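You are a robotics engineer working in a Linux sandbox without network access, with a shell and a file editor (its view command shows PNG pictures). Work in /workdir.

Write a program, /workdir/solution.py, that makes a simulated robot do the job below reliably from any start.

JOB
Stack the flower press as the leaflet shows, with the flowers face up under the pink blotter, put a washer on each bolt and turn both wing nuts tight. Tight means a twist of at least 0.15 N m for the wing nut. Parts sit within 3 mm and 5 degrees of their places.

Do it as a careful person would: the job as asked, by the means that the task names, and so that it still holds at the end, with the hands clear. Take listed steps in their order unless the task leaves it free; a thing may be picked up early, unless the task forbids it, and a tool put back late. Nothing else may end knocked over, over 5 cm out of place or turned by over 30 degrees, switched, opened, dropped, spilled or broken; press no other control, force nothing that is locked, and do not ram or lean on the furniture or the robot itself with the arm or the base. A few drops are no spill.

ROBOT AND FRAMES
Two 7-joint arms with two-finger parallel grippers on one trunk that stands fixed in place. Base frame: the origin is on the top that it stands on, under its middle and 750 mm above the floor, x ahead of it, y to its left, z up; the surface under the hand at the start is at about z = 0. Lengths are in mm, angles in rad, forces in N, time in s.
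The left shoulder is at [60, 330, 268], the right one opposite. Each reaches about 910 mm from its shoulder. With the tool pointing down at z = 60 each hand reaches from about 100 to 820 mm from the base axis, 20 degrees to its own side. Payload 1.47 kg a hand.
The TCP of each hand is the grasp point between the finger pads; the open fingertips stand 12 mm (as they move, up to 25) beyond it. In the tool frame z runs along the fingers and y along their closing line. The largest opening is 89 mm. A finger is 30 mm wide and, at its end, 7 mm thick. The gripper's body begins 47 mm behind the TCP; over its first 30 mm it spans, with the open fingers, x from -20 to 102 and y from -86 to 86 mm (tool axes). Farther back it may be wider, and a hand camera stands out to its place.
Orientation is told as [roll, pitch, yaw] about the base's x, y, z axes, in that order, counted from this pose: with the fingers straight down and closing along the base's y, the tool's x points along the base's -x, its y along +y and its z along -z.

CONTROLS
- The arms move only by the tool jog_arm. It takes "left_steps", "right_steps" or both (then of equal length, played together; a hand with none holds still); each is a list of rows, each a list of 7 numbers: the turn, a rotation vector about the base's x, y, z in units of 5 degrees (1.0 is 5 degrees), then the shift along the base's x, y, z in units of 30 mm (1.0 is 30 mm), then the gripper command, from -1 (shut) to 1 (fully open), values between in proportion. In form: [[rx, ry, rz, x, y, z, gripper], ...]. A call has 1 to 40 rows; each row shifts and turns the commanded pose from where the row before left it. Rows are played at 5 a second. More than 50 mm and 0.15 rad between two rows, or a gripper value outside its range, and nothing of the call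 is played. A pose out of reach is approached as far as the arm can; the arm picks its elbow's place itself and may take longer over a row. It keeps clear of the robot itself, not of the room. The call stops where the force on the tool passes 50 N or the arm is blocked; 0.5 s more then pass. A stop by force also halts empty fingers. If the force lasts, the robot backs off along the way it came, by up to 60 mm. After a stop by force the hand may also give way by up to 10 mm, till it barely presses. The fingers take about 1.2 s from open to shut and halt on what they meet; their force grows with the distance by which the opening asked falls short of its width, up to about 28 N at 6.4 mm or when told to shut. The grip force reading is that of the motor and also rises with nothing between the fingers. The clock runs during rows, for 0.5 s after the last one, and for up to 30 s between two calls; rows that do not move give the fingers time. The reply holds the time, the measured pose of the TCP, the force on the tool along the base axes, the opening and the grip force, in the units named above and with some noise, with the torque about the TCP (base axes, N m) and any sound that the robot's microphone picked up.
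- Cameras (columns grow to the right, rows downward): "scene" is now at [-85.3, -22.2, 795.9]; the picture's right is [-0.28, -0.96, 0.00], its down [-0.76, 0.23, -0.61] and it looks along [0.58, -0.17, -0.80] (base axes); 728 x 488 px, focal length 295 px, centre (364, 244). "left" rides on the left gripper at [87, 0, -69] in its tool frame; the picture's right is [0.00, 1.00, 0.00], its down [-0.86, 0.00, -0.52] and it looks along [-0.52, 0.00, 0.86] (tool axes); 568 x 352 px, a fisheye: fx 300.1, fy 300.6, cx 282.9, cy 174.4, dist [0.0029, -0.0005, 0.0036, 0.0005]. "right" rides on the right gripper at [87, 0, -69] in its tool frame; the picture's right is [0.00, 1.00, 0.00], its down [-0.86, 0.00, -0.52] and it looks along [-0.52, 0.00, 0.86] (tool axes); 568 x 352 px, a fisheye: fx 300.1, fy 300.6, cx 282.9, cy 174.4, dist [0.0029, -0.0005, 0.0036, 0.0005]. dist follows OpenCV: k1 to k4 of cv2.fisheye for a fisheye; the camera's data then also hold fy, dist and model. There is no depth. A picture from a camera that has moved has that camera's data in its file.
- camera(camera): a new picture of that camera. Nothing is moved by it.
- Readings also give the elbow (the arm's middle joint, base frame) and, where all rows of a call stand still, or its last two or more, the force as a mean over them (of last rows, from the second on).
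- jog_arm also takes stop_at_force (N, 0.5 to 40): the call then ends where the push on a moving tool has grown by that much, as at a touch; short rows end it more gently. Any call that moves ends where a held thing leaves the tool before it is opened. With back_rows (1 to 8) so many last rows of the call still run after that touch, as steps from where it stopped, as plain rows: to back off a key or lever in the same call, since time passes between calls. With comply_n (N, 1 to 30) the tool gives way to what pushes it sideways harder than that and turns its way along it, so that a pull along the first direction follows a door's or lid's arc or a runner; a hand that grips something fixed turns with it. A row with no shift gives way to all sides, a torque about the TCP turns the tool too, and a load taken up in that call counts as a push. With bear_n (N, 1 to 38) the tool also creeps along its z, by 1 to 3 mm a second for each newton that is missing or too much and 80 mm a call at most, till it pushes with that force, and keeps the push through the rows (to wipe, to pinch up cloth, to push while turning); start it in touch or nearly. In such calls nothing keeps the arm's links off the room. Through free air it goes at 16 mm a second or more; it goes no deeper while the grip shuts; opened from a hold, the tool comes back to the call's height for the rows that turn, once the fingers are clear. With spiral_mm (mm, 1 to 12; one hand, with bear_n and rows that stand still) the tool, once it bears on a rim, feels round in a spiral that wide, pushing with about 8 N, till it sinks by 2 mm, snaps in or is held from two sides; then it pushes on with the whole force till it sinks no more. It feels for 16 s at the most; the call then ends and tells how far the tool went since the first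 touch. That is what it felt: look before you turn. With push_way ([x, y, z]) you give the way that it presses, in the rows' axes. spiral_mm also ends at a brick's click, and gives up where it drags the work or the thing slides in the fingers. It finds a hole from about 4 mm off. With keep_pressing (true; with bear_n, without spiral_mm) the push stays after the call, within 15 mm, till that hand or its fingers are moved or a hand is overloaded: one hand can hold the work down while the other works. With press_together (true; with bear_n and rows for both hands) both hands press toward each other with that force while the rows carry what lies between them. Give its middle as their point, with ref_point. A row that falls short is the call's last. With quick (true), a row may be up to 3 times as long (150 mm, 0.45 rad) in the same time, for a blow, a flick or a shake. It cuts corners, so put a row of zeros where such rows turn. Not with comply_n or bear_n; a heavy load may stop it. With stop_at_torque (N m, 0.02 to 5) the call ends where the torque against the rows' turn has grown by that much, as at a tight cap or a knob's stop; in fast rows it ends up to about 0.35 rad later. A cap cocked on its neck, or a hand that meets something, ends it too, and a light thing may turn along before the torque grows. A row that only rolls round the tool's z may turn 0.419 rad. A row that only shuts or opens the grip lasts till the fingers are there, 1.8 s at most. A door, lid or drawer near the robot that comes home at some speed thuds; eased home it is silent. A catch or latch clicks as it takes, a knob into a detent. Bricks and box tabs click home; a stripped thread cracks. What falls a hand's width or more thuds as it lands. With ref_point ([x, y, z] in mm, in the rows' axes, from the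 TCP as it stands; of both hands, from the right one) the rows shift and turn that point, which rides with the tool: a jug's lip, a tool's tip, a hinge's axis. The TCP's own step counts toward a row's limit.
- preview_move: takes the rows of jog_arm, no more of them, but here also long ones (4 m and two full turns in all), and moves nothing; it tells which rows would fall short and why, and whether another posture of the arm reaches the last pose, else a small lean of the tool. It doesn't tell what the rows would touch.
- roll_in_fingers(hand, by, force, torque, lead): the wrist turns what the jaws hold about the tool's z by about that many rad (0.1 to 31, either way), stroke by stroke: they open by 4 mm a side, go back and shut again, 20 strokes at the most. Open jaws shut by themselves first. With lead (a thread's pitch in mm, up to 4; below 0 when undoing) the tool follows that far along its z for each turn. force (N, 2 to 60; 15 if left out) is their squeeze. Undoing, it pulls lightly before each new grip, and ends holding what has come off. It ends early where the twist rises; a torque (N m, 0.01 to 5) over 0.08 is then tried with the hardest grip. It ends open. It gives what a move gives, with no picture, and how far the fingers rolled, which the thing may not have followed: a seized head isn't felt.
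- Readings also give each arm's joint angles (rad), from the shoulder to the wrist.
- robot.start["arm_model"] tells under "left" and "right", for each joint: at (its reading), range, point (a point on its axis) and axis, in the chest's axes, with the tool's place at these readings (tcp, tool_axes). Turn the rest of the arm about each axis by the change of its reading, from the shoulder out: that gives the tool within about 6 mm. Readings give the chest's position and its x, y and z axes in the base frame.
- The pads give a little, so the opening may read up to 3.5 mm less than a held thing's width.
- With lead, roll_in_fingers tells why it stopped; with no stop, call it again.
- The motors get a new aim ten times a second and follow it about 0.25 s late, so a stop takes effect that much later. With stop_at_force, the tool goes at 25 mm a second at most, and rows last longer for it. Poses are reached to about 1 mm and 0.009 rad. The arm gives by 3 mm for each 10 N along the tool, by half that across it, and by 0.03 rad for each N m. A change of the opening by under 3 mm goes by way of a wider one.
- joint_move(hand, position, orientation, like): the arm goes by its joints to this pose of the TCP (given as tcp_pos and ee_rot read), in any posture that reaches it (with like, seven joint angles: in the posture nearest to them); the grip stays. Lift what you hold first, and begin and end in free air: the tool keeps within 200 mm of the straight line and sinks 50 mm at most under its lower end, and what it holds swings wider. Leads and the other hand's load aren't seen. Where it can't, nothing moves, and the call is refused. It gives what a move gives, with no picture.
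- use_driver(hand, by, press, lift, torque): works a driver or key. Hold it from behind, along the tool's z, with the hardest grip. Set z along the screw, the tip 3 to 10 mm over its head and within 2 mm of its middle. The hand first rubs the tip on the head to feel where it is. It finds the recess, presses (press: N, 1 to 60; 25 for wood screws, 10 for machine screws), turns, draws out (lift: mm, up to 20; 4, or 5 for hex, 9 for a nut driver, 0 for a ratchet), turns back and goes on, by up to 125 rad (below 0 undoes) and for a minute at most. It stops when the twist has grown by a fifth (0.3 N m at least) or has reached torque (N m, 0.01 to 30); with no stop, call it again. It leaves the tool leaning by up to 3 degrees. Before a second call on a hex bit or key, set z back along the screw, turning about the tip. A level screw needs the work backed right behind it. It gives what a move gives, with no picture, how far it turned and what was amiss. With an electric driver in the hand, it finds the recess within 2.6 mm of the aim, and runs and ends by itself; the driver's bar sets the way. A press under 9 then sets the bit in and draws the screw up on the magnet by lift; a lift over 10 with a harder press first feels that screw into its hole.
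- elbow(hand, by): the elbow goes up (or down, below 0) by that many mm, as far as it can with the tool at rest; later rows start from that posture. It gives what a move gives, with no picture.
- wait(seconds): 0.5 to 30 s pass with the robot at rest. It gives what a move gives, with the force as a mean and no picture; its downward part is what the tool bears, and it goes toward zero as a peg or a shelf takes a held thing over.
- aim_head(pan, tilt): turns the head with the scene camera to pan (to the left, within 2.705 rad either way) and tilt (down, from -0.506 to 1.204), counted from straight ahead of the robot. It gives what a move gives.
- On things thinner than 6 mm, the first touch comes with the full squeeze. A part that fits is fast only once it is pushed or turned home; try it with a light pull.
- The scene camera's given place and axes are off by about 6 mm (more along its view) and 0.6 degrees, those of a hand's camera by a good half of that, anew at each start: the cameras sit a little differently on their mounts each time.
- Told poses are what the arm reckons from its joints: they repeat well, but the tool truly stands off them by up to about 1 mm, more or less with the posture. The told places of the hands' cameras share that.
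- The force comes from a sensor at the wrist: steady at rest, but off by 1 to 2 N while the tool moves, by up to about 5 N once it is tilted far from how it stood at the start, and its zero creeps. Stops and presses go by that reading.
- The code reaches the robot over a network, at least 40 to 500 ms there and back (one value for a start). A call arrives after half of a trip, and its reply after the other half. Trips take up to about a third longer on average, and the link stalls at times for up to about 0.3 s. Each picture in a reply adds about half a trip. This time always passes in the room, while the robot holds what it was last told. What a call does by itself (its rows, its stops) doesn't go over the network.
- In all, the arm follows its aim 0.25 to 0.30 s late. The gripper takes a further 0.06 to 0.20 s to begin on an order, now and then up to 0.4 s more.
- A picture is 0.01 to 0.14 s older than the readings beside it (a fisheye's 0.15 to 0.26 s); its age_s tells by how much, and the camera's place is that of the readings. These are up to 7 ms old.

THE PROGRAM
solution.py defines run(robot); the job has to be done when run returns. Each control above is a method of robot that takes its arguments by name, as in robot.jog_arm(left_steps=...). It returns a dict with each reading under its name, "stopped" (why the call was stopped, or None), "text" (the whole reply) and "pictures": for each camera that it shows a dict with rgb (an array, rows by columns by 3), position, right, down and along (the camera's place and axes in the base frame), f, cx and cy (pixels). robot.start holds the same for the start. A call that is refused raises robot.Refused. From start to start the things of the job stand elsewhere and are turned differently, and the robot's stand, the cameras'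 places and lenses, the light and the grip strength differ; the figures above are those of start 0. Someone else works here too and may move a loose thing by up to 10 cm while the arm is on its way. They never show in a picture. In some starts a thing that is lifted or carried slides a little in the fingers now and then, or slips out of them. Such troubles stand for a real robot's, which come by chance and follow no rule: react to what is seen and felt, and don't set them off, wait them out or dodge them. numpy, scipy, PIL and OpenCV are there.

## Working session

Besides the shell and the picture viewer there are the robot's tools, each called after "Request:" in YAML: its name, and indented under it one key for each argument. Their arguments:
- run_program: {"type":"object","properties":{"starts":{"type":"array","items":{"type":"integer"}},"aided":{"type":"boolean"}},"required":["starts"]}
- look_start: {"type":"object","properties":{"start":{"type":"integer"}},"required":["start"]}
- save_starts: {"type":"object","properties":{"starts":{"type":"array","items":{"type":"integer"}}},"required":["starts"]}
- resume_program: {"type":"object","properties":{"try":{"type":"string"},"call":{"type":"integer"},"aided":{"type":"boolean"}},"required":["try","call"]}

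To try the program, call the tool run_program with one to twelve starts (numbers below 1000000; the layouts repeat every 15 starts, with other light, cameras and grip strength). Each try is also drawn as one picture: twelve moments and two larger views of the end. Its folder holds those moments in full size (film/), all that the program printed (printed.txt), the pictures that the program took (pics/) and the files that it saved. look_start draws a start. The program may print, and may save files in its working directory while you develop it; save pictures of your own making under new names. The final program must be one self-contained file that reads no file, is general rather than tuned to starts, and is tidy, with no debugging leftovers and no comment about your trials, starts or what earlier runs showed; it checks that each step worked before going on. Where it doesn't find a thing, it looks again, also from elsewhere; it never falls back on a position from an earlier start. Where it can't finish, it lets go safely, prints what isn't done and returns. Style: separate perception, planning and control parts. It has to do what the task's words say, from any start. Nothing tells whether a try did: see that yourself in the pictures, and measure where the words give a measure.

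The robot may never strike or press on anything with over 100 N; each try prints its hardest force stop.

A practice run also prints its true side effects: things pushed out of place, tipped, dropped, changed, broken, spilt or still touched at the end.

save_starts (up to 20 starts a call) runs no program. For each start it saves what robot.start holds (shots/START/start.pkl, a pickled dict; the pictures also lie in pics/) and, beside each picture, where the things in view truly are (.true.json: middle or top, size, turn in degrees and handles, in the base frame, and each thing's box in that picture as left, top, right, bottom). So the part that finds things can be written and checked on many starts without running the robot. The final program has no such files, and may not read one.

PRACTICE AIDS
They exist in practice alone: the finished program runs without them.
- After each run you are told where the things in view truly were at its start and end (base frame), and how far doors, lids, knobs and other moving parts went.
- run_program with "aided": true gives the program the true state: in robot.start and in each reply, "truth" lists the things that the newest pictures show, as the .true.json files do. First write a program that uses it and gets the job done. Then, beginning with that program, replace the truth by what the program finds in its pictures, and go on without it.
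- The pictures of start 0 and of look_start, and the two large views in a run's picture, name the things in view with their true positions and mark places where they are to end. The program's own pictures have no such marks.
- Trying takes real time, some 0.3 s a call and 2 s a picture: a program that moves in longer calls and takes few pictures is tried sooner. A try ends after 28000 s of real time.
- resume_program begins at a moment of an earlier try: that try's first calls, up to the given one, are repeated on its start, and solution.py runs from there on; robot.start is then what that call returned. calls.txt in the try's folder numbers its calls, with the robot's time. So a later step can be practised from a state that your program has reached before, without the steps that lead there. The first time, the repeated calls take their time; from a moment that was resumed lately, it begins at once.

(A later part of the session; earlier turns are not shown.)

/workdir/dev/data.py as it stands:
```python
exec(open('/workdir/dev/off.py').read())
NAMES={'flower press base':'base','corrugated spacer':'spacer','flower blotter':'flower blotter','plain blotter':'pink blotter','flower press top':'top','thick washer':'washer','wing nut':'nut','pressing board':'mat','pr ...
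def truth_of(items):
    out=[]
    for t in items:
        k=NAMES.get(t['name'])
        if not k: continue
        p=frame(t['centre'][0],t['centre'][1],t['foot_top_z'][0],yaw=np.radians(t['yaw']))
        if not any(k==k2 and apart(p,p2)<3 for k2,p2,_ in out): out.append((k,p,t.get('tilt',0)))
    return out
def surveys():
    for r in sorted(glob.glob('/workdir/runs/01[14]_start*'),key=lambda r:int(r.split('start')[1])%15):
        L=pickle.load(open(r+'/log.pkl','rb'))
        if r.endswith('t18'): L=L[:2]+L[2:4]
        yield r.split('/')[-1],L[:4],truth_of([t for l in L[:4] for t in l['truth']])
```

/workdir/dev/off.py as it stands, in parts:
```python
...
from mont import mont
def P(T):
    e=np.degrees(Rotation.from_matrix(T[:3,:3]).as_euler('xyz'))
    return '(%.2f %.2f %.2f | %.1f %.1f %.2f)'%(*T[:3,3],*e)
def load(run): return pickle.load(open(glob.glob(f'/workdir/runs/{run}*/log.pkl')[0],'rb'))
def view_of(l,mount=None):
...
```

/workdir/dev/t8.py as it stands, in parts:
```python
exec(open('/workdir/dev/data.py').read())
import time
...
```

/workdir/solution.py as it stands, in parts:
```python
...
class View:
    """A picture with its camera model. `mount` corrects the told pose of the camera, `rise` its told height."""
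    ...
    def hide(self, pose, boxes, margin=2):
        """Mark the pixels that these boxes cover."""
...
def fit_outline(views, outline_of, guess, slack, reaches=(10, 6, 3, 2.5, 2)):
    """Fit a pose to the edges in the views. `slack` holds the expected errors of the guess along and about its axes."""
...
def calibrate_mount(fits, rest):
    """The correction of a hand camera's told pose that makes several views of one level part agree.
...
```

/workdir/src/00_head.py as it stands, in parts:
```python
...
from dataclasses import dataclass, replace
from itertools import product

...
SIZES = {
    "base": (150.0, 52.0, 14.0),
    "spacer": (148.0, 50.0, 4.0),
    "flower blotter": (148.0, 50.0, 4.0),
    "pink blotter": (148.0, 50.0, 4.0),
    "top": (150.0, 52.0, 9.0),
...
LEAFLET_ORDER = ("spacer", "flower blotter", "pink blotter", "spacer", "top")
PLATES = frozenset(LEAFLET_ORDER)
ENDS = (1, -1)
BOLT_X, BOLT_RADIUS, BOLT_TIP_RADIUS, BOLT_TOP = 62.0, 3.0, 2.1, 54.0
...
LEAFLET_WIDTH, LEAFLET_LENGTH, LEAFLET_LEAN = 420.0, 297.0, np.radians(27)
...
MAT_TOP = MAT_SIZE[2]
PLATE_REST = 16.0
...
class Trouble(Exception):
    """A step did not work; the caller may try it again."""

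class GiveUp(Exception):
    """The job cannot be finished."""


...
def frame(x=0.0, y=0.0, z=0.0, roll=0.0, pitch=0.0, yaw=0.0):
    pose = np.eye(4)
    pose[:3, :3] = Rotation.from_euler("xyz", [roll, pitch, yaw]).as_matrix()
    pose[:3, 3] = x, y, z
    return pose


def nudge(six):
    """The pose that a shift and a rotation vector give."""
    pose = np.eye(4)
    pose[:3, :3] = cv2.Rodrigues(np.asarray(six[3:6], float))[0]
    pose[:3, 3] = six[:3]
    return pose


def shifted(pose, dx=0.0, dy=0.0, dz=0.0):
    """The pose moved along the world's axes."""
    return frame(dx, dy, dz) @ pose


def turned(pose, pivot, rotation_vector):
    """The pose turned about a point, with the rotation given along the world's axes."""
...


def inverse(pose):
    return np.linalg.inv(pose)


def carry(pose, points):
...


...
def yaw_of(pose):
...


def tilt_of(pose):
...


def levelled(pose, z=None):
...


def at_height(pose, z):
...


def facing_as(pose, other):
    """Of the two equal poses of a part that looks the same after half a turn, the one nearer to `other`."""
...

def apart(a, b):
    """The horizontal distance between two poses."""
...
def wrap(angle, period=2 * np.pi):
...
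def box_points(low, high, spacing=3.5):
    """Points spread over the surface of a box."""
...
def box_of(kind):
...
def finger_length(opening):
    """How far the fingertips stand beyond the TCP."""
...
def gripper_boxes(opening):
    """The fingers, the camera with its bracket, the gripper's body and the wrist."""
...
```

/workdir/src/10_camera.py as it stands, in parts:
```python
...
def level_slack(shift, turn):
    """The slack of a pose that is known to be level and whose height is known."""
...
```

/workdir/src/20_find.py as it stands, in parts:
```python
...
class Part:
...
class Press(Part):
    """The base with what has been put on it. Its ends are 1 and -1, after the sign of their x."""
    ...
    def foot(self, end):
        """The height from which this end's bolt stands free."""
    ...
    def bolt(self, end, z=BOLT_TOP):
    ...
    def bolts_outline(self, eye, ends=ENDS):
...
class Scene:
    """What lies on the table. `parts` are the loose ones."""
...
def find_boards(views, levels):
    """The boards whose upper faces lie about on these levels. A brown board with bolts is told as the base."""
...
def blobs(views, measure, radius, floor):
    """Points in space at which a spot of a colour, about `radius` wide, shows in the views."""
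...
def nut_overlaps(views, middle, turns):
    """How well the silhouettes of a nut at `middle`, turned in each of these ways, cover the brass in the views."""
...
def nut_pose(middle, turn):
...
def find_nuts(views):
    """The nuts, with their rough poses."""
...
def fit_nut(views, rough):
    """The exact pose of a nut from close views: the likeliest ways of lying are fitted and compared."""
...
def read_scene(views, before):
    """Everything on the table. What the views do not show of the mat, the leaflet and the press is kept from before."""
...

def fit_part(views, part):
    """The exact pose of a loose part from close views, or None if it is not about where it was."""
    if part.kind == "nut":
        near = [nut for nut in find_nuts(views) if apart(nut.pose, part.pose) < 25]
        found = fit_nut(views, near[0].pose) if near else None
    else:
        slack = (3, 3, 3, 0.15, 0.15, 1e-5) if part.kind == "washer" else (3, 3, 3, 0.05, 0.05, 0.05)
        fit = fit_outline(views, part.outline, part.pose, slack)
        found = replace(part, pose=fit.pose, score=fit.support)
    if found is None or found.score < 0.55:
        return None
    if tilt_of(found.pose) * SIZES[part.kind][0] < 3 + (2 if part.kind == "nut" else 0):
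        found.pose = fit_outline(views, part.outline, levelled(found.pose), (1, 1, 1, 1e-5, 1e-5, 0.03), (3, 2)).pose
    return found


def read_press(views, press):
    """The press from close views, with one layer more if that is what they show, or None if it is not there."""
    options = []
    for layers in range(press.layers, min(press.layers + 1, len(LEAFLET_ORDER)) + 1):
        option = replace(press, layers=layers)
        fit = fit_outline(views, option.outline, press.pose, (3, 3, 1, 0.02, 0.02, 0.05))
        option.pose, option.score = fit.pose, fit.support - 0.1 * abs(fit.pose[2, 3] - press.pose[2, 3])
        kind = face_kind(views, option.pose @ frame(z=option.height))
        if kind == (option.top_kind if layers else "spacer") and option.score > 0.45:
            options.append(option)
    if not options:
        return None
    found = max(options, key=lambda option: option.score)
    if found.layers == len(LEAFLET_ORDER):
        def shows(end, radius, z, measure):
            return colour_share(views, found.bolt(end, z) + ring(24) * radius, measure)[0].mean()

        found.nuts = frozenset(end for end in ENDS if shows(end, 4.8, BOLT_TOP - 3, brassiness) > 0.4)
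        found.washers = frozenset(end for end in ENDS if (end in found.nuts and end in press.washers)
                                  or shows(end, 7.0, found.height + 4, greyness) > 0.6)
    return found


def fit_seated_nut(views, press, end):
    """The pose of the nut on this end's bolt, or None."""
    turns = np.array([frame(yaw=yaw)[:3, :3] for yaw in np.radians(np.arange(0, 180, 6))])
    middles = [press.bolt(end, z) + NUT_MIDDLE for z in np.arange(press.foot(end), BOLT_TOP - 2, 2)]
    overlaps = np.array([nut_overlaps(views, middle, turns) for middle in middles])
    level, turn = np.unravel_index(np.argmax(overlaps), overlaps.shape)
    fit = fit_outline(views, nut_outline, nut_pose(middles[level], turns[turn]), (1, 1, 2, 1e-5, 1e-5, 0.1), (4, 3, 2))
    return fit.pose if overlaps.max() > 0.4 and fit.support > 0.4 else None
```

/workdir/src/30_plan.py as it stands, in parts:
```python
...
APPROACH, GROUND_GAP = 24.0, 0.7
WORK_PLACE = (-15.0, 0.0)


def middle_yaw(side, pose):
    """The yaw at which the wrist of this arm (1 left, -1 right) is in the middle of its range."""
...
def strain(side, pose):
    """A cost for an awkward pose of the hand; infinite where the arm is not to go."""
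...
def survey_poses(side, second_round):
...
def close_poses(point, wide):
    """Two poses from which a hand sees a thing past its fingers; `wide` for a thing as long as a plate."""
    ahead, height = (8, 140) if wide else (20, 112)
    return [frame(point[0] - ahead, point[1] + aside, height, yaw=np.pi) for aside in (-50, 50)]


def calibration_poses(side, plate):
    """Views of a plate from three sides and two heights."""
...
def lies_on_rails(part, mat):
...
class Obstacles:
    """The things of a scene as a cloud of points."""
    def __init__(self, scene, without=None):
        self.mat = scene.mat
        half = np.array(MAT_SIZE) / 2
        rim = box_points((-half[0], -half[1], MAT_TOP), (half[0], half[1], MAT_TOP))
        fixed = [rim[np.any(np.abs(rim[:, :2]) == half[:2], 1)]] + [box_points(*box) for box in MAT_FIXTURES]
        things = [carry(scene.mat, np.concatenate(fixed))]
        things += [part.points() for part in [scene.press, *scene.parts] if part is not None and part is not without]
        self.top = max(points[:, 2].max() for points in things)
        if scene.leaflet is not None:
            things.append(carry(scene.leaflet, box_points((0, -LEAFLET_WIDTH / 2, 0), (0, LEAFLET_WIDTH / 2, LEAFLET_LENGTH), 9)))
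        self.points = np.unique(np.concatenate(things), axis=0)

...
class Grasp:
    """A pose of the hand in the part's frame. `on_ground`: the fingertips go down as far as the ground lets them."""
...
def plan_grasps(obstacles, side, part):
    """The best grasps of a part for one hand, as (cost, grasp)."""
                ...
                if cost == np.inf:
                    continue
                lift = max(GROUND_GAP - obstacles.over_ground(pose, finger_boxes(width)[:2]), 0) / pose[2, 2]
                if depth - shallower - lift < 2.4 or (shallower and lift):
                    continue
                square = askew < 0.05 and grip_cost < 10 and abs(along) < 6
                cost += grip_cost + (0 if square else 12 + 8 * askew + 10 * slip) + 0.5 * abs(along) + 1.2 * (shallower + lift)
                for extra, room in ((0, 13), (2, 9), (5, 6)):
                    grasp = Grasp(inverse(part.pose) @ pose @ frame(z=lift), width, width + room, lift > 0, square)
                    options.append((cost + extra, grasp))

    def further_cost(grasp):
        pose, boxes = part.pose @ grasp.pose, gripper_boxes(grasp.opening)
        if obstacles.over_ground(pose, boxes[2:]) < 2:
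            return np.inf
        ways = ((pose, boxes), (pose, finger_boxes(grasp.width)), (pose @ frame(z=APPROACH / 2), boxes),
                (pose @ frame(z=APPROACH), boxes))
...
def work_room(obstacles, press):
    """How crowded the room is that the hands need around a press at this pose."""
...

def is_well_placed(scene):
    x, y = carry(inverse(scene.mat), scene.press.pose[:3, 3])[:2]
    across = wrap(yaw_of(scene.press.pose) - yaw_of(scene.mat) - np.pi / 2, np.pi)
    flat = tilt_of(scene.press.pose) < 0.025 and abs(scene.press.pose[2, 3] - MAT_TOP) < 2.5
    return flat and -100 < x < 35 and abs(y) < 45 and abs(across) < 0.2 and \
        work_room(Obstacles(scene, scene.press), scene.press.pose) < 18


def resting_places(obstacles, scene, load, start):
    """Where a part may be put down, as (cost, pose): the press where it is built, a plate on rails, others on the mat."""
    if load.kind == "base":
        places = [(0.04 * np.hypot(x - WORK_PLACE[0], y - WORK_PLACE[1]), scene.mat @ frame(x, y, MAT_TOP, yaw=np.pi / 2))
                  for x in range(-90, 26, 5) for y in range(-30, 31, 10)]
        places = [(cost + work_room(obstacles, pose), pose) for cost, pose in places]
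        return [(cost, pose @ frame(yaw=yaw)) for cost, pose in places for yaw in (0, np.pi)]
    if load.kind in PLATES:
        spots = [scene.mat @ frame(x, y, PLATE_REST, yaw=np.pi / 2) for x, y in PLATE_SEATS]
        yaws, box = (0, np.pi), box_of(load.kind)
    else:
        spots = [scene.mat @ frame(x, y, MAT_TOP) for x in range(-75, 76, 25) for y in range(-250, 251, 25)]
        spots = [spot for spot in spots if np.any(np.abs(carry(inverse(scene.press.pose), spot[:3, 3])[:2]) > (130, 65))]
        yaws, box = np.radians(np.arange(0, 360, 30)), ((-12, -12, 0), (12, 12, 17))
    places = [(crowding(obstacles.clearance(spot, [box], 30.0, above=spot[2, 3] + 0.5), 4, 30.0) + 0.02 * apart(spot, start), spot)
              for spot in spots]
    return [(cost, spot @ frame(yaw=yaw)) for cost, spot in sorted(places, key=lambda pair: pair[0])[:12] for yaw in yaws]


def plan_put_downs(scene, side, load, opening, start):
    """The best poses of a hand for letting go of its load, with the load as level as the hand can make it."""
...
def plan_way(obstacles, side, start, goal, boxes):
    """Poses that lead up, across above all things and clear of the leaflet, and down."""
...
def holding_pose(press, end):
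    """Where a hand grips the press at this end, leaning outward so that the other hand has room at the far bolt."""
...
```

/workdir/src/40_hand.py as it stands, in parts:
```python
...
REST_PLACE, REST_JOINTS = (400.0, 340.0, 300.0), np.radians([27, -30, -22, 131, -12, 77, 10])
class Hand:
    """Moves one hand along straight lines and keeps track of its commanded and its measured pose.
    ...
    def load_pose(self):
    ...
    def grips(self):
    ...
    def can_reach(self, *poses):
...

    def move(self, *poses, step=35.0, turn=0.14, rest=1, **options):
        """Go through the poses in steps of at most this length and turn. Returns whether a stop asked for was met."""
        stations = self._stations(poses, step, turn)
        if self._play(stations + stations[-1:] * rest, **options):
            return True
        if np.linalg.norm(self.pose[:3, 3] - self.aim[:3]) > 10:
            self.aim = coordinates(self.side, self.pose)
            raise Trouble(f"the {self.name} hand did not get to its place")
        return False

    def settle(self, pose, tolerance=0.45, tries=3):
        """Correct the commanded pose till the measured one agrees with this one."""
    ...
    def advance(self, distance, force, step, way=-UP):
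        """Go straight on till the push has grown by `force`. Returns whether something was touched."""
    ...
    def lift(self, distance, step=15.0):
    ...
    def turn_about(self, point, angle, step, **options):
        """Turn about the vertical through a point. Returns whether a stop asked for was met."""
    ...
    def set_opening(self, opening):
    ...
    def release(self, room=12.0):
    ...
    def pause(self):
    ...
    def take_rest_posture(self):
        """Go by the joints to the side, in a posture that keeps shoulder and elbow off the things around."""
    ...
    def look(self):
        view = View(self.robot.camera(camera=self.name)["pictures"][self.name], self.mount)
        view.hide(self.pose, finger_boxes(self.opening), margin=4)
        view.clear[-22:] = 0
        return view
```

```bash
cd /workdir && python - <<'E'
s=open('src/20_find.py').read()
a=s.index('def fit_part('); b=s.index('def read_press')
s=s[:a]+'''def straightened(views, part, tolerance, height_slack):
    """The part fitted once more as level, if its length rises by less than `tolerance`."""
    if tilt_of(part.pose) * SIZES[part.kind][0] > tolerance:
        return part
    slack = (1, 1, height_slack, 1e-5, 1e-5, 1e-5 if part.kind == "washer" else 0.03)
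    return replace(part, pose=fit_outline(views, part.outline, levelled(part.pose), slack, (3, 2)).pose)


def fit_part(views, part):
    """A part with its exact pose from close views, or None if it is not about where it was."""
    if part.kind == "nut":
        near = [nut for nut in find_nuts(views) if apart(nut.pose, part.pose) < 25]
        found = fit_nut(views, near[0].pose) if near else None
    else:
        slack = (3, 3, 3, 0.15, 0.15, 1e-5) if part.kind == "washer" else (3, 3, 3, 0.05, 0.05, 0.05)
        fit = fit_outline(views, part.outline, part.pose, slack)
        found = replace(part, pose=fit.pose, score=fit.support)
    if found is None or found.score < 0.55:
        return None
    return straightened(views, found, 5.0 if part.kind == "nut" else 3.0, 1.0)


def fit_held(view, part, hand):
    """A part between the fingers of a hand at the pose `hand`, followed if it has slid or swung, or None."""
    steady = {"washer": (1.5, 1.5, 0.2, 0.02, 0.02, 1e-5), "nut": (1, 2, 0.5, 0.08, 0.03, 0.05)}.get(
        part.kind, (2, 1, 1.5, 0.03, 0.05, 0.03))
    fit = fit_outline([view], part.outline, part.pose, steady, (6, 3, 2.5, 2))
    if fit.support < 0.65 or apart(fit.pose, part.pose) > 2:
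        loose = np.maximum(steady, (2, 2, 2, 0.05, 0.05, 0)) * (1, 1, 1, 2, 2, 1)
        starts = [turned(shifted(part.pose, *(hand[:3, :3] @ (along, 0, down))), part.pose[:3, 3], hand[:3, 1] * swing)
                  for along, down, swing in product((0, -7, 7), (0, -4), (0, -0.2, 0.2))]
        fit = max((fit_outline([view], part.outline, start, loose) for start in starts), key=lambda fit: fit.support)
    if fit.support < 0.55:
        return None
    return straightened([view], replace(part, pose=fit.pose, score=fit.support), 2.5, 0.2)


def fit_bolts(views, press, ends):
    """The press's pose from its bolts alone, or None."""
    fit = fit_outline(views, lambda eye: press.bolts_outline(eye, ends), levelled(press.pose, MAT_TOP),
                      level_slack(2, 0.02 if len(ends) > 1 else 1e-5), (7, 5, 3, 2.5, 2))
    return fit.pose if fit.support > 0.5 and fit.seen > 12 else None


'''+s[b:]
a=s.index('def fit_seated_nut')
s=s[:a]+'''def fit_seated_nut(views, press, end):
    """The pose of the nut on this end's bolt, or None."""
    spots = [spot.pose[:3, 3] for spot in blobs(views, brassiness, 11.0, 0.15)
             if np.linalg.norm(spot.pose[:3, 3] - press.bolt(end)) < 14]
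    if not spots:
        return None
    turns = np.array([frame(yaw=yaw)[:3, :3] for yaw in np.radians(np.arange(0, 180, 6))])
    start = nut_pose(spots[0], turns[np.argmax(nut_overlaps(views, spots[0], turns))])
    fit = fit_outline(views, nut_outline, start, (2, 2, 2, 1e-5, 1e-5, 0.1), (7, 5, 3, 2.5, 2))
    return fit.pose if fit.support > 0.45 else None
'''
open('src/20_find.py','w').write(s)

s=open('src/30_plan.py').read()
a=s.index('def is_well_placed'); b=s.index('def resting_places')
s=s[:a]+'''def lies_fit_for_work(scene):
    """Whether the press lies flat in the middle of the mat with one end toward each arm."""
    x, y = carry(inverse(scene.mat), scene.press.pose[:3, 3])[:2]
    askew = wrap(yaw_of(scene.press.pose) - yaw_of(scene.mat) - np.pi / 2, np.pi)
    flat = tilt_of(scene.press.pose) < 0.025 and abs(scene.press.pose[2, 3] - MAT_TOP) < 2.5
    return flat and -100 < x < 35 and abs(y) < 45 and abs(askew) < 0.2


'''+s[b:]
s=s.replace('''    ahead, height = (8, 140) if wide else (20, 112)
    return [frame(point[0] - ahead, point[1] + aside, height, yaw=np.pi) for aside in (-50, 50)]''','''    ahead, aside, height = (8, 50, 140) if wide else (20, 40, 112)
    return [frame(point[0] - ahead, point[1] + way * aside, height, yaw=np.pi) for way in (-1, 1)]''')
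s=s.replace('''            things.append(carry(scene.leaflet, box_points((0, -LEAFLET_WIDTH / 2, 0), (0, LEAFLET_WIDTH / 2, LEAFLET_LENGTH), 9)))''','''            reach = LEAFLET_WIDTH / 2 + 12
            things.append(carry(scene.leaflet, box_points((4, -reach, 0), (4, reach, LEAFLET_LENGTH), 9)))''')
s=s.replace('''grasp = Grasp(inverse(part.pose) @ pose @ frame(z=lift), width, width + room, lift > 0, square)''','''grasp = Grasp(inverse(part.pose) @ pose @ frame(z=lift), width * np.cos(slip), width + room, lift > 0, square)''')
s+='''

def threading_pose(side, press, load, end):
    """The pose of a plate (`end` 0), a washer or a nut just above the bolt tips, turned to suit the wrist."""
    point = press.bolt(end, BOLT_TOP + 3)
    if end == 0:
        poses = [frame(*point, yaw=yaw_of(press.pose) + half) for half in (0, np.pi)]
        return min(poses, key=lambda pose: strain(side, pose @ inverse(load.pose)))
    wound_up = THREADING_TURN / 2 if load.kind == "nut" else 0
    return frame(*point, yaw=middle_yaw(side, frame(*point)) + wound_up + yaw_of(load.pose))


def sighting_poses(press, target, load, end):
    """Two poses from which the camera sees the bolts past the load that is to go on them."""
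    yaw = yaw_of(target @ inverse(load.pose))
    height = press.bolt(end)[2] + 14 - load.pose[2, 3]
    if end == 0:
        near = 1 if np.cos(yaw - yaw_of(press.pose)) < 0 else -1
        return [frame(*press.bolt(way * near)[:2], height, yaw=yaw) @ frame(50, way * 45) for way in (1, -1)]
    return [frame(*press.bolt(end)[:2], height, yaw=yaw) @ frame(50, way * 25) for way in (1, -1)]
'''
s=s.replace("WORK_PLACE = (-15.0, 0.0)","WORK_PLACE = (-15.0, 0.0)\nTHREADING_TURN = np.radians(250)")
open('src/30_plan.py','w').write(s)

s=open('src/40_hand.py').read()
s=s.replace('''        view = View(self.robot.camera(camera=self.name)["pictures"][self.name], self.mount)
''','''        self.reply = {**self.reply, **self.robot.camera(camera=self.name)}
        view = View(self.reply["pictures"][self.name], self.mount)
''')
s=s.replace("turn=0.14, rest=1, **options","turn=0.14, rest=2, **options")
open('src/40_hand.py','w').write(s)
E
cat > src/50_job.py <<'E'


# ======================================================================================================================
# Control: the job
# ======================================================================================================================

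ATTEMPTS = 7
SQUEEZE = {"base": 7.0, "top": 7.0, "nut": 6.0}
LIGHT_SQUEEZE = 4.5
FORK_OPENING, CLEAR_OF_WINGS = 13.5, 42.0
TIGHT, MAX_STROKES = 0.33, 26
SIDE_NAMES = {1: "left", -1: "right"}


class Job:
    def __init__(self, robot):
        self.robot = robot
        self.hands = {side: Hand(robot, name) for side, name in SIDE_NAMES.items()}
        self.scene = None
        self.doubts = []

    # ---- Getting about ----

    def obstacles(self, hand):
        carries_press = hand.load is not None and hand.load.kind == "base"
        return Obstacles(self.scene, self.scene.press if carries_press else None)

    def way_to(self, hand, goal):
        boxes = gripper_boxes(hand.asked_opening)
        if hand.load:
            points = hand.load.points()
            boxes.append((points.min(0), points.max(0)))
        return plan_way(self.obstacles(hand), hand.side, frame(*hand.aim), goal, boxes)

    def travel(self, hand, goal):
        hand.move(*self.way_to(hand, goal))

    def park(self, hand):
        if hand.resting:
            return
        if self.scene and hand.aim[2] < 200:
            x, y, z = REST_PLACE
            self.travel(hand, frame(x, hand.side * y, z, yaw=np.pi))
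        hand.take_rest_posture()

    def take(self, side):
        """The hand of this side, with the other one out of its way."""
        self.park(self.hands[-side])
        return self.hands[side]

    def take_nearer(self, pose):
        return self.take(1 if pose[1, 3] > 0 else -1)

    # ---- Looking ----

    def views_from_above(self, side, second_round=False):
        hand = self.take(side)
        self.park(hand)
        hand.asked_opening = 0.0
        views = []
        for pose in survey_poses(side, second_round):
            hand.move(pose)
            views.append(hand.look())
        return views

    def survey(self, rounds=(False,)):
        views = [view for second_round in rounds for side in (-1, 1) for view in self.views_from_above(side, second_round)]
        self.scene = read_scene(views, self.scene)
        if self.scene is None:
            raise Trouble("the mat is not in view")

    def close_views(self, hand, point, wide):
        hand.asked_opening = 0.0
        views = []
        for pose in sorted(close_poses(point, wide), key=lambda pose: apart(pose, hand.pose)):
            self.travel(hand, pose)
            views.append(hand.look())
        return views

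    def see_press(self, hand):
        """Bring the press's pose and state up to date. Returns whether it was seen."""
        press = self.scene.press
        found = read_press(self.close_views(hand, press.pose[:3, 3], True), replace(press, pose=facing_as(press.pose, LEFTWARD)))
        self.scene.press = found or press
        return found is not None

    def calibrate(self, side):
        """Find out how this hand's camera sits, from several views of a plate on its rails."""
        if self.scene is None:
            self.survey()
        plates = [part for part in find_boards(self.views_from_above(side), [PLATE_REST + 4])
                  if lies_on_rails(part, self.scene.mat)]
        if not plates:
            raise Trouble("no plate is seen on its rails")
        hand = self.hands[side]
        plate = min(plates, key=lambda part: apart(part.pose, frame(520, side * 250)) + self.doubt(part))
        fits = []
        for pose in calibration_poses(side, plate.pose):
            self.travel(hand, pose)
            guess = fits[0].pose if fits else levelled(plate.pose)
            fits.append(fit_outline([hand.look()], plate.outline, guess, (10, 10, 10, 0.01, 0.01, 0.1), (16, 10, 6, 3, 2)))
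        mount, pose, miss = calibrate_mount(fits, PLATE_REST)
        if min(fit.support for fit in fits) < 0.55 or miss > 0.45 or not lies_on_rails(replace(plate, pose=pose), self.scene.mat):
            self.doubts.append(plate.pose)
            raise Trouble("the views of the plate do not agree")
        hand.mount = mount

    def doubt(self, part):
        """A cost for a part at a place where a closer look has failed before."""
        return 1000 * sum(apart(part.pose, pose) < 15 for pose in self.doubts)

    def choose(self, kind, point):
        """The loose part of this kind that lies nearest to a point."""
        if not any(part.kind == kind for part in self.scene.parts):
            self.survey((False, True))
        parts = [part for part in self.scene.parts if part.kind == kind]
        if not parts:
            raise Trouble(f"no {kind} is to be seen")
        return min(parts, key=lambda part: apart(part.pose, frame(*point)) + self.doubt(part))

    def follow_load(self, hand, view):
        """Bring the load's pose in the fingers up to date. Returns how far it has moved there, or None."""
        found = fit_held(view, replace(hand.load, pose=hand.load_pose), hand.pose)
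        if found is None:
            return None
        ends = np.array([(-1, 0, 0), (1, 0, 0)]) * SIZES[found.kind][0] / 2
        moved = np.linalg.norm(carry(found.pose, ends) - carry(hand.load_pose, ends), axis=1).max()
        hand.load.pose = inverse(hand.pose) @ found.pose
        return moved

    # ---- Picking up and putting down ----

    def pick_up(self, part):
        """Returns the hand that holds the part and whether the part sits square in it."""
        hand = self.take_nearer(part.pose)
        found = fit_part(self.close_views(hand, part.pose[:3, 3], SIZES[part.kind][0] > 100), part)
        if found is None:
            self.doubts.append(part.pose)
            raise Trouble(f"the {part.kind} is not where it was seen")
        part.pose = found.pose
        obstacles = Obstacles(self.scene, part)
        plans = [(cost + (0 if side == hand.side else 5), side, grasp)
                 for side in SIDE_NAMES for cost, grasp in plan_grasps(obstacles, side, part)]
        for _, side, grasp in sorted(plans, key=lambda plan: plan[0]):
            hand, goal = self.take(side), part.pose @ grasp.pose
            hand.asked_opening = grasp.opening
            way = self.way_to(hand, goal @ frame(z=APPROACH))
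            if hand.can_reach(*way, goal):
                hand.move(*way)
                self.close_on(hand, part, grasp)
                return hand, grasp.square
        raise Trouble(f"the fingers have no room at the {part.kind}")

    def close_on(self, hand, part, grasp):
        """From just above a part: look once more, go down, grip and lift."""
        shift, turn = 1.5, 1e-5 if part.kind == "washer" else 0.03
        fit = fit_outline([hand.look()], part.outline, part.pose, level_slack(shift, turn), (6, 3, 2.5, 2))
        if fit.support < 0.45:
            raise Trouble(f"the {part.kind} has moved")
        goal = fit.pose @ grasp.pose
        down = -goal[:3, 2]
        hand.settle(goal @ frame(z=APPROACH))
        if not hand.advance(APPROACH - (4 if grasp.on_ground else 0), 4.0, 3.0, down) and grasp.on_ground:
            hand.advance(9, 2.5, 0.8, down)
        if (goal[:3, 3] - hand.pose[:3, 3]) @ down > 2.5:
            raise Trouble(f"a finger met something on its way to the {part.kind}")
        if grasp.on_ground:
            hand.lift(max(finger_length(grasp.width) - finger_length(grasp.opening), 0) + 0.2)
        hand.set_opening(grasp.width - SQUEEZE.get(part.kind, LIGHT_SQUEEZE))
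        if not hand.grips():
            raise Trouble(f"the fingers missed the {part.kind}")
        held = inverse(hand.pose) @ fit.pose
        hand.load = replace(part, pose=shifted(held, dy=-carry(held, (0, 0, SIZES[part.kind][2] / 2))[1] * grasp.square))
        self.scene.parts = [other for other in self.scene.parts if other is not part]
        hand.lift(10, step=3.0)

    def put_down(self, hand):
        """Lay the load on a free place."""
        load = hand.load
        for _, goal in plan_put_downs(self.scene, hand.side, load, hand.opening, hand.load_pose):
            way = self.way_to(hand, shifted(goal, dz=10))
            if hand.can_reach(*way, goal):
                break
        else:
            raise Trouble(f"there is no place to put the {load.kind}")
        hand.move(*way, step=25.0)
        hand.advance(12, 3.0, 1.2)
        laid = replace(load, pose=levelled(hand.load_pose, PLATE_REST if load.kind in PLATES else MAT_TOP))
        hand.release(10)
        if load.kind == "base":
            self.scene.press = laid
        else:
            self.scene.parts.append(laid)
        hand.move(frame(*hand.aim) @ frame(z=APPROACH), step=8.0, rest=0)

    def fetch(self, kind, point):
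        """Pick up a part so that it sits square in the fingers, if need be by laying it straight first."""
        for _ in range(4):
            hand, square = self.pick_up(self.choose(kind, point))
            hand.lift(25)
            seen = self.follow_load(hand, hand.look()) is not None
            if square and seen and tilt_of(hand.load.pose) < 0.2:
                return hand
            self.put_down(hand)
        raise Trouble(f"the {kind} does not sit square in the fingers")

    # ---- Building the press ----

    def place_base(self):
        self.survey()
        if self.scene.press is None:
            self.survey((False, True))
        if self.scene.press is None:
            raise Trouble("the base is not to be seen")
        if not lies_fit_for_work(self.scene) or work_room(Obstacles(self.scene, self.scene.press), self.scene.press.pose) > 5:
            self.move_press()
        elif not self.see_press(self.take_nearer(self.scene.press.pose)):
            raise Trouble("the base is not where it was seen")

    def move_press(self):
        hand, _ = self.pick_up(self.scene.press)
        self.put_down(hand)
        if not (self.see_press(hand) and lies_fit_for_work(self.scene)):
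            raise Trouble("the base does not lie where it was put")

    def ready_press(self):
        if not lies_fit_for_work(self.scene):
            self.move_press()
        return self.scene.press

    def sight_bolts(self, hand, end):
        """Measure the bolts and the load with the same camera. Returns the load's pose just above the tips."""
        press, views = self.scene.press, []
        for pose in sighting_poses(press, threading_pose(hand.side, press, hand.load, end), hand.load, end):
            self.travel(hand, pose)
            views.append(hand.look())
            if self.follow_load(hand, views[-1]) is None or tilt_of(hand.load.pose) > 0.35:
                raise Trouble(f"the {hand.load.kind} has shifted in the fingers")
            views[-1].hide(hand.load_pose, [box_of(hand.load.kind)])
        pose = fit_bolts(views, press, (end,) if end else ENDS)
        if pose is None:
            raise Trouble("the bolts are not where they were")
        press.pose = pose
        return threading_pose(hand.side, press, hand.load, end)

    def thread(self, hand, end):
        """Lower the load onto one bolt, or onto both (`end` 0), till the tips are in its holes."""
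        for offset in ((0, 0), (0, 0), (0.9, 0), (-0.9, 0), (0, 0.9), (0, -0.9)):
            target = shifted(self.sight_bolts(hand, end), *offset)
            for _ in range(3):
                goal = target @ inverse(hand.load.pose)
                hand.move(shifted(goal, dz=8), goal, step=20.0)
                hand.settle(goal)
                moved = self.follow_load(hand, hand.look())
                if moved is None or moved < 0.9:
                    break
            hand.advance(10, 2.0 if hand.load.kind == "nut" else 2.5, 0.8)
            if hand.load_pose[2, 3] < self.scene.press.bolt(end)[2] - 2.7:
                return
            hand.lift(14, step=5.0)
        raise Trouble(f"the {hand.load.kind} does not go onto the bolts")

    def lay_on_stack(self, hand, end):
        """Thread the load, take it down as far as the fingertips allow, let go and look at the press."""
        self.thread(hand, end)
        lowest = min(hand.load_pose[2, 3], hand.pose[2, 3] - finger_length(hand.opening))
        room = lowest - self.scene.press.bolt(0, self.scene.press.height)[2] - 1.5
        if room > 0:
            hand.advance(room, 4.0, 2.5)
        hand.release()
        hand.lift(40)
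        self.see_press(hand)

    def stack(self, count):
        """Bring the press to this many layers."""
        press = self.ready_press()
        if press.layers < count:
            self.lay_on_stack(self.fetch(LEAFLET_ORDER[count - 1], press.bolt(0)), 0)
        if self.scene.press.layers < count:
            raise Trouble("it does not lie flat on the stack")

    def put_washer(self, end):
        press = self.ready_press()
        if end not in press.washers:
            self.lay_on_stack(self.fetch("washer", press.bolt(end)), end)
        if end not in self.scene.press.washers:
            raise Trouble("it is not on the bolt")

    def start_nut(self, end):
        """Set a nut on the bolt and turn it, bearing lightly, till its thread has taken."""
        press = self.ready_press()
        if end not in press.nuts:
            hand = self.fetch("nut", press.bolt(end))
            self.thread(hand, end)
            axis, hand.load = hand.load_pose[:3, 3], None
            hand.turn_about(axis, -THREADING_TURN, 0.12, bear_n=3)
            hand.release()
            hand.lift(30)
            self.see_press(hand)
        if end not in self.scene.press.nuts:
            raise Trouble("it is not on the bolt")

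    # ---- Tightening ----

    def hold_press(self, hand):
        if not self.see_press(hand):
            raise Trouble("the press is not where it was")
        goal = holding_pose(self.ready_press(), hand.side)
        hand.asked_opening = 70.0
        self.travel(hand, levelled(goal, 160))
        hand.move(at_height(goal, 160), shifted(goal, dz=30))
        if hand.advance(30, 6.0, 4.0):
            raise Trouble("a finger met something beside the press")
        hand.settle(goal, 0.6, 2)
        hand.set_opening(SIZES["base"][1] - 3)
        if not hand.grips():
            raise Trouble("the fingers missed the press")

    def let_go_of_press(self, hand):
        hand.release(18)
        hand.lift(160 - hand.aim[2])
        hand.move(levelled(frame(*hand.aim)))

    def see_nut(self, hand, end):
        press = self.scene.press
        nut = fit_seated_nut(self.close_views(hand, press.bolt(end), False), press, end)
        if nut is None:
            raise Trouble("the nut is not seen on its bolt")
        return nut

    def wind_up(self, hand, axis, zero):
        """Turn on in small steps for as long as the nut resists. Returns the twist that it bears at rest."""
        for _ in range(16):
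            hand.pause()
            twist = hand.twist - zero
            if not 0.05 < twist < TIGHT:
                break
            hand.turn_about(axis, -0.04, 0.04)
        return twist

    def turn_tight(self, hand, nut):
        """Turn a nut stroke by stroke with the fingers as a fork about its wings. Returns the twist reached."""
        axis, middle = nut[:3, 3], middle_yaw(hand.side, nut)
        height = self.scene.press.bolt(0, self.scene.press.height + 7)[2] + finger_length(FORK_OPENING)
        fork = frame(*axis[:2], height, yaw=middle + np.radians(30) + wrap(yaw_of(nut) - middle - np.radians(30), np.pi))
        hand.asked_opening = CLEAR_OF_WINGS
        self.travel(hand, shifted(fork, dz=28))
        if hand.advance(28, 5.0, 4.0):
            raise Trouble("a finger met something beside the nut")
        hand.settle(fork)
        for _ in range(MAX_STROKES):
            hand.pause()
            zero = hand.twist
            hand.set_opening(FORK_OPENING)
            if hand.opening > FORK_OPENING + 8:
                raise Trouble("the wings stand across the fingers")
            for _ in range(4):
                hand.turn_about(axis, middle - np.pi / 2 - hand.aim[5], 0.1, stop_at_torque=0.12)
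                twist = self.wind_up(hand, axis, zero)
                if twist >= TIGHT:
                    return twist
                if hand.aim[5] < middle - np.radians(75):
                    break
            hand.set_opening(CLEAR_OF_WINGS)
            hand.move(frame(*fork[:3, 3], yaw=hand.aim[5] + np.radians(190)), rest=0)
        raise Trouble("the nut keeps turning freely")

    def tighten(self, end):
        """One hand holds the far end of the press while the other turns this end's nut."""
        holder, turner = self.take(-end), self.hands[end]
        self.hold_press(holder)
        twist = self.turn_tight(turner, self.see_nut(turner, end))
        turner.set_opening(CLEAR_OF_WINGS)
        turner.lift(30)
        press = self.scene.press
        gap = self.see_nut(turner, end)[2, 3] - press.bolt(end, press.foot(end))[2]
        self.park(turner)
        self.let_go_of_press(holder)
        if gap > 2.2:
            raise Trouble(f"the nut binds {gap:.1f} mm above its washer")
        print(f"The {SIDE_NAMES[end]} nut sits on its washer and bears {twist:.2f} N m.")

    def check(self):
        press_seen = self.see_press(self.take_nearer(self.scene.press.pose))
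        press = self.scene.press
        if not (press_seen and press.layers == len(LEAFLET_ORDER) and len(press.washers) == len(press.nuts) == len(ENDS)):
            raise Trouble("the press does not look complete")

    # ---- The whole ----

    def let_go(self):
        """Take both hands off the work, lay down what they hold and bring them to the side."""
        for hand in sorted(self.hands.values(), key=lambda hand: tilt_of(hand.pose)):
            try:
                if hand.load is None and hand.grips() and not hand.resting:
                    hand.release()
                if hand.aim[2] < 130:
                    hand.lift(130 - hand.aim[2])
                if hand.load:
                    self.put_down(hand)
            except Trouble as trouble:
                print(f"Letting go: {trouble}.")
                self.let_go_in_place(hand)
            self.park(hand)

    @staticmethod
    def let_go_in_place(hand):
        if hand.load:
            hand.advance(hand.aim[2], 3.0, 3.0)
            hand.release()
        hand.lift(max(130 - hand.aim[2], 1))

    def recover(self):
        """Start afresh from what is on the table now."""
        self.let_go()
        press = self.scene and self.scene.press
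        seen = press and self.see_press(self.take_nearer(press.pose))
        self.survey()
        if press and not seen:
            self.see_press(self.take_nearer(self.scene.press.pose))

    def steps(self):
        steps = [(f"calibrating the {name} camera", partial(self.calibrate, side)) for side, name in SIDE_NAMES.items()]
        steps.append(("placing the base", self.place_base))
        steps += [(f"layer {count}, the {kind}", partial(self.stack, count)) for count, kind in enumerate(LEAFLET_ORDER, 1)]
        for what, action in (("the {} washer", self.put_washer), ("starting the {} nut", self.start_nut),
                             ("tightening the {} nut", self.tighten)):
            steps += [(what.format(name), partial(action, end)) for end, name in SIDE_NAMES.items()]
        return steps + [("trying the left nut again", partial(self.tighten, 1)), ("the last look", self.check)]

    def attempt(self, name, action):
        for attempt in range(ATTEMPTS):
            try:
                if attempt:
                    self.recover()
                action()
                return True
            except (Trouble, self.robot.Refused) as trouble:
                print(f"Trouble with {name}: {trouble}.")
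        return False

    def run(self):
        steps = self.steps()
        while steps and self.attempt(*steps[0]):
            steps.pop(0)
        try:
            self.let_go()
        except (Trouble, self.robot.Refused) as trouble:
            print(f"The hands are not at rest: {trouble}.")
        print("Not done: " + "; ".join(name for name, _ in steps) + "." if steps else "The press is stacked and tight.")


def run(robot):
    Job(robot).run()
E
python - <<'E'
s=open('/workdir/src/00_head.py').read()
s=s.replace("from itertools import product","from functools import partial\nfrom itertools import product")
a=s.index('class GiveUp'); b=s.index('# ====',a)
s=s[:a]+s[b:]
s=s.replace('''def nudge(six):''','''LEFTWARD = frame(yaw=np.pi / 2)


def nudge(six):''')
open('/workdir/src/00_head.py','w').write(s)
E
cat > dev/devlib.py <<'E'


# ---------------- development only ----------------
import pickle, time, sys, traceback, builtins
LOG=[]; OUT=open('out.txt','w'); T0=time.time()
def dprint(*a): builtins.print(*a,file=OUT,flush=True)
def print(*a): dprint('##',*a); builtins.print(*a)
def P(T):
    if T is None: return 'None'
    e=np.degrees(Rotation.from_matrix(T[:3,:3]).as_euler('xyz'))
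    return '(%.1f %.1f %.1f | %.1f %.1f %.1f)'%(*T[:3,3],*e)
def callers(n=4):
    f=sys._getframe(2); names=[]
    while f and len(names)<n:
        if not f.f_code.co_name.startswith(('_d','<','move')): names.append(f.f_code.co_name)
        f=f.f_back
    return names
_look=Hand.look
def _dlook(self):
    v=_look(self); v.index=len(LOG)
    LOG.append(dict(pic=self.reply['pictures'][self.name],hand=self.name,mount=self.mount.copy(),pose=self.pose,opening=self.opening,truth=self.reply.get('truth'),who=callers(),t=self.reply['time_s'],load=self.load and (self.load.kind,self.load.pose.copy())))
    dprint(f'   pic {v.index} {self.name} {LOG[-1]["who"][:2]}')
    return v
Hand.look=_dlook
_play=Hand._play
NCALL=[0]
def _dplay(self,stations,**o):
    try: return _play(self,stations,**o)
    finally:
        r=self.reply
        extra=[l for l in r['text'].split('\n') if not l.startswith(('left_','right_','time_s','chest','head','stopped'))]
        dprint('   . %.0f %s n%d %s w%.1f/%.1f F%s Tz%.2f J1 %.0f %s %s %s %s'%(r['time_s'],self.name[0],len(stations),P(self.pose),self.opening,self.asked_opening,np.round(r[self.name+'_ft_force'],1).tolist(),self.twist,np.degrees(r[self.name+'_joint angles'][0]),callers(2),o or '',(r['stopped'] or '')[:90],extra or ''))
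Hand._play=_dplay
def show(x):
    if isinstance(x,Press): return 'PRESS %s L%d w%s n%s s%.2f'%(P(x.pose),x.layers,sorted(x.washers),sorted(x.nuts),x.score)
    if isinstance(x,Part): return '%s %s s%.2f'%(x.kind,P(x.pose),x.score)
    if isinstance(x,Scene): return 'mat %s leaf %s\n      '%(P(x.mat),P(x.leaflet))+'\n      '.join(show(p) for p in [x.press]+x.parts)
    if isinstance(x,Grasp): return 'grasp %s w%.0f o%.0f g%d sq%d'%(P(x.pose),x.width,x.opening,x.on_ground,x.square)
    if isinstance(x,np.ndarray) and x.shape==(4,4): return P(x)
    if isinstance(x,(list,tuple)): return '['+', '.join(show(y) for y in x[:3])+']'
    if isinstance(x,float): return '%.2f'%x
    return str(x)
CALLS=[]
def trace(name):
    f=globals()[name]
    def _dg(*a,**k):
        t=time.process_time()
        import copy
        CALLS.append((name,[[v.index for v in x] if isinstance(x,list) and x and isinstance(x[0],View) else x.index if isinstance(x,View) else dump(x) for x in a]))
        r=f(*a,**k); dprint(' >',name,'#%d'%(len(CALLS)-1),show(r),'cpu %.1f'%(time.process_time()-t)); return r
    globals()[name]=_dg
def dump(x):
    if isinstance(x,Part): return ('Part',type(x).__name__,{k:(v.copy() if isinstance(v,np.ndarray) else v) for k,v in vars(x).items()})
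    if isinstance(x,Scene): return ('Scene',x.mat,x.leaflet,dump(x.press),[dump(p) for p in x.parts])
    if isinstance(x,(np.ndarray,int,float,str,tuple)) or x is None: return x
    return None
for _n in 'read_scene fit_part fit_held fit_bolts read_press fit_seated_nut calibrate_mount plan_grasps plan_put_downs'.split(): trace(_n)
_attempt=Job.attempt
def _dattempt(self,name,action):
    dprint('=====',name,'t',max(h.reply['time_s'] for h in self.hands.values()),'real %.0f'%(time.time()-T0))
    return _attempt(self,name,action)
Job.attempt=_dattempt
def save_log():
    for l in LOG:
        if not isinstance(l['pic']['rgb'],bytes): l['pic']={**l['pic'],'rgb':cv2.imencode('.png',np.asarray(l['pic']['rgb']))[1].tobytes()}
    pickle.dump(LOG,open('log.pkl','wb')); pickle.dump(CALLS,open('calls.pkl','wb'))
_run=run
def run(robot):
    try: _run(robot)
    except Exception: dprint(traceback.format_exc()); raise
    finally: save_log(); dprint('real %.0f'%(time.time()-T0))
E
cat > dev/mk.sh <<'E'
#!/bin/sh
cd /workdir && cat src/*.py dev/devlib.py $1 > solution.py && python -m py_compile solution.py && python -m pyflakes solution.py 2>/dev/null | head
E
chmod +x dev/mk.sh; dev/mk.sh
python - <<'E'
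s=open('/workdir/dev/off.py').read()
s=s.replace("def load(run): return pickle.load(open(glob.glob(f'/workdir/runs/{run}*/log.pkl')[0],'rb'))",'''def rundir(run): return sorted(glob.glob(f'/workdir/runs/{run}*'),key=len)[0]
def load(run):
    L=pickle.load(open(rundir(run)+'/log.pkl','rb'))
    for l in L:
        if isinstance(l['pic']['rgb'],bytes): l['pic']['rgb']=cv2.imdecode(np.frombuffer(l['pic']['rgb'],np.uint8),1)
    return L
def undump(x):
    if isinstance(x,tuple) and len(x) and isinstance(x[0],str):
        if x[0]=='Part': return globals()[x[1]](**x[2])
        if x[0]=='Scene': return Scene(x[1],x[2],undump(x[3]),[undump(p) for p in x[4]])
    return x
def calls(run): return [(n,[undump(x) for x in a]) for n,a in pickle.load(open(rundir(run)+'/calls.pkl','rb'))]
def show(x):
    if isinstance(x,Press): return 'PRESS %s L%d w%s n%s s%.2f'%(P(x.pose),x.layers,sorted(x.washers),sorted(x.nuts),x.score)
    if isinstance(x,Part): return '%s %s s%.2f'%(x.kind,P(x.pose),x.score)
    if isinstance(x,Scene): return 'mat %s leaf %s\\n      '%(P(x.mat),P(x.leaflet))+'\\n      '.join(show(p) for p in [x.press]+x.parts)
    if isinstance(x,Grasp): return 'grasp %s w%.0f o%.0f g%d sq%d'%(P(x.pose),x.width,x.opening,x.on_ground,x.square)
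    if isinstance(x,np.ndarray) and x.shape==(4,4): return P(x)
    if isinstance(x,(list,tuple)): return '['+', '.join(show(y) for y in x)+']'
    if isinstance(x,float): return '%.2f'%x
    return str(x)''')
s=s.replace("def P(T):\n","def P(T):\n    if T is None: return 'None'\n").replace("'(%.2f %.2f %.2f | %.1f %.1f %.2f)'","'(%.1f %.1f %.1f | %.1f %.1f %.1f)'")
open('/workdir/dev/off.py','w').write(s)
E
cat > dev/t9.py <<'E'
exec(open('/workdir/dev/data.py').read())
import time
for name,L,T in surveys():
    mat=[p for k,p,_ in T if k=='mat'][0]@frame(yaw=-np.pi/2); leaf=[p for k,p,_ in T if k=='leaflet'][0]@frame(yaw=-np.pi/2)@frame(96,pitch=-LEAFLET_LEAN)
    parts=[Part(k,p) for k,p,t in T if k not in('mat','leaflet','base')]
    for p in parts: p.pose[2,3]=max(p.pose[2,3],0)
    sc=Scene(mat,leaf,Press('base',[p for k,p,_ in T if k=='base'][0]),parts); sc.press.pose[2,3]=8
    out=name[4:]; t0=time.time()
    for p in [sc.press]+parts:
        g=plan_grasps(Obstacles(sc,p),1 if p.pose[1,3]>0 else -1,p)
        out+=' %s:%s'%(p.kind[0],'%.0f'%g[0][0] if g else 'X')
        if p is sc.press: gp=g
    if gp:
        side=1 if sc.press.pose[1,3]>0 else -1
        load=replace(sc.press,pose=inverse(gp[0][1].pose)); pd=plan_put_downs(sc,side,load,52,sc.press.pose)
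        out+='  put %s %s'%(show(pd[0][0]),np.round(carry(inverse(mat),(pd[0][1]@load.pose)[:3,3]))) if pd else ' NOPUT'
    print(out,'%.1f'%(time.time()-t0))
E
python dev/t9.py
```

```text
start15 b:2 s:1 f:1 p:1 s:1 t:1 w:3 w:3 n:21 n:1  put 0.41 [-15.   0.   8.] 1.3
start16 b:1 s:1 f:1 p:1 s:1 t:1 w:2 w:2 n:3 n:1  put 0.45 [-15.   0.   8.] 1.0
start17 b:0 s:1 f:0 p:1 s:1 t:1 w:4 w:7 n:4 n:18  put 0.49 [-15.   0.   8.] 2.1
start18 b:1 s:1 f:1 p:1 s:1 t:1 w:2 w:2 n:0 n:0  put 0.42 [-15.   0.   8.] 1.0
start19 b:1 s:1 f:0 p:1 s:1 t:1 w:2 w:2 n:0 n:0  put 2.41 [-70.   0.   8.] 1.0
start20 b:4 s:1 f:1 p:1 s:1 t:1 w:2 w:2 n:3 n:0  put 0.42 [-15.   0.   8.] 1.0
start21 b:0 s:1 f:1 p:1 s:1 t:1 w:2 w:3 n:20 n:0  put 0.41 [-15.   0.   8.] 1.2
start22 b:0 s:1 f:1 p:1 s:1 t:1 w:2 w:2 n:0 n:3  put 0.42 [-15.   0.   8.] 1.0
start8 b:0 s:1 f:1 p:1 s:0 t:1 w:2 w:2 n:0 n:3  put 0.47 [-15.   0.   8.] 1.2
start9 b:0 s:1 f:1 p:1 s:1 t:1 w:2 w:2 n:1 n:0  put 0.45 [-15.   0.   8.] 1.1
start10 b:0 s:1 f:1 p:1 s:1 t:1 w:3 w:3 n:1 n:0  put 1.45 [-5.  0.  8.] 1.4
start11 b:1 s:1 f:0 p:1 s:1 t:1 w:3 w:5 n:1 n:4  put 0.57 [-15.   0.   8.] 1.7
start12 b:1 s:1 f:1 p:1 s:1 t:1 w:3 w:4 n:6 n:6  put 2.02 [-55.   0.   8.] 1.4
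start13 b:0 s:1 f:1 p:1 s:1 t:1 w:2 w:2 n:15 n:3  put 3.22 [-55.   0.   8.] 1.0
start14 b:1 s:1 f:0 p:1 s:1 t:1 w:2 w:2 n:2 n:0  put 0.51 [-15.   0.   8.] 1.1
```

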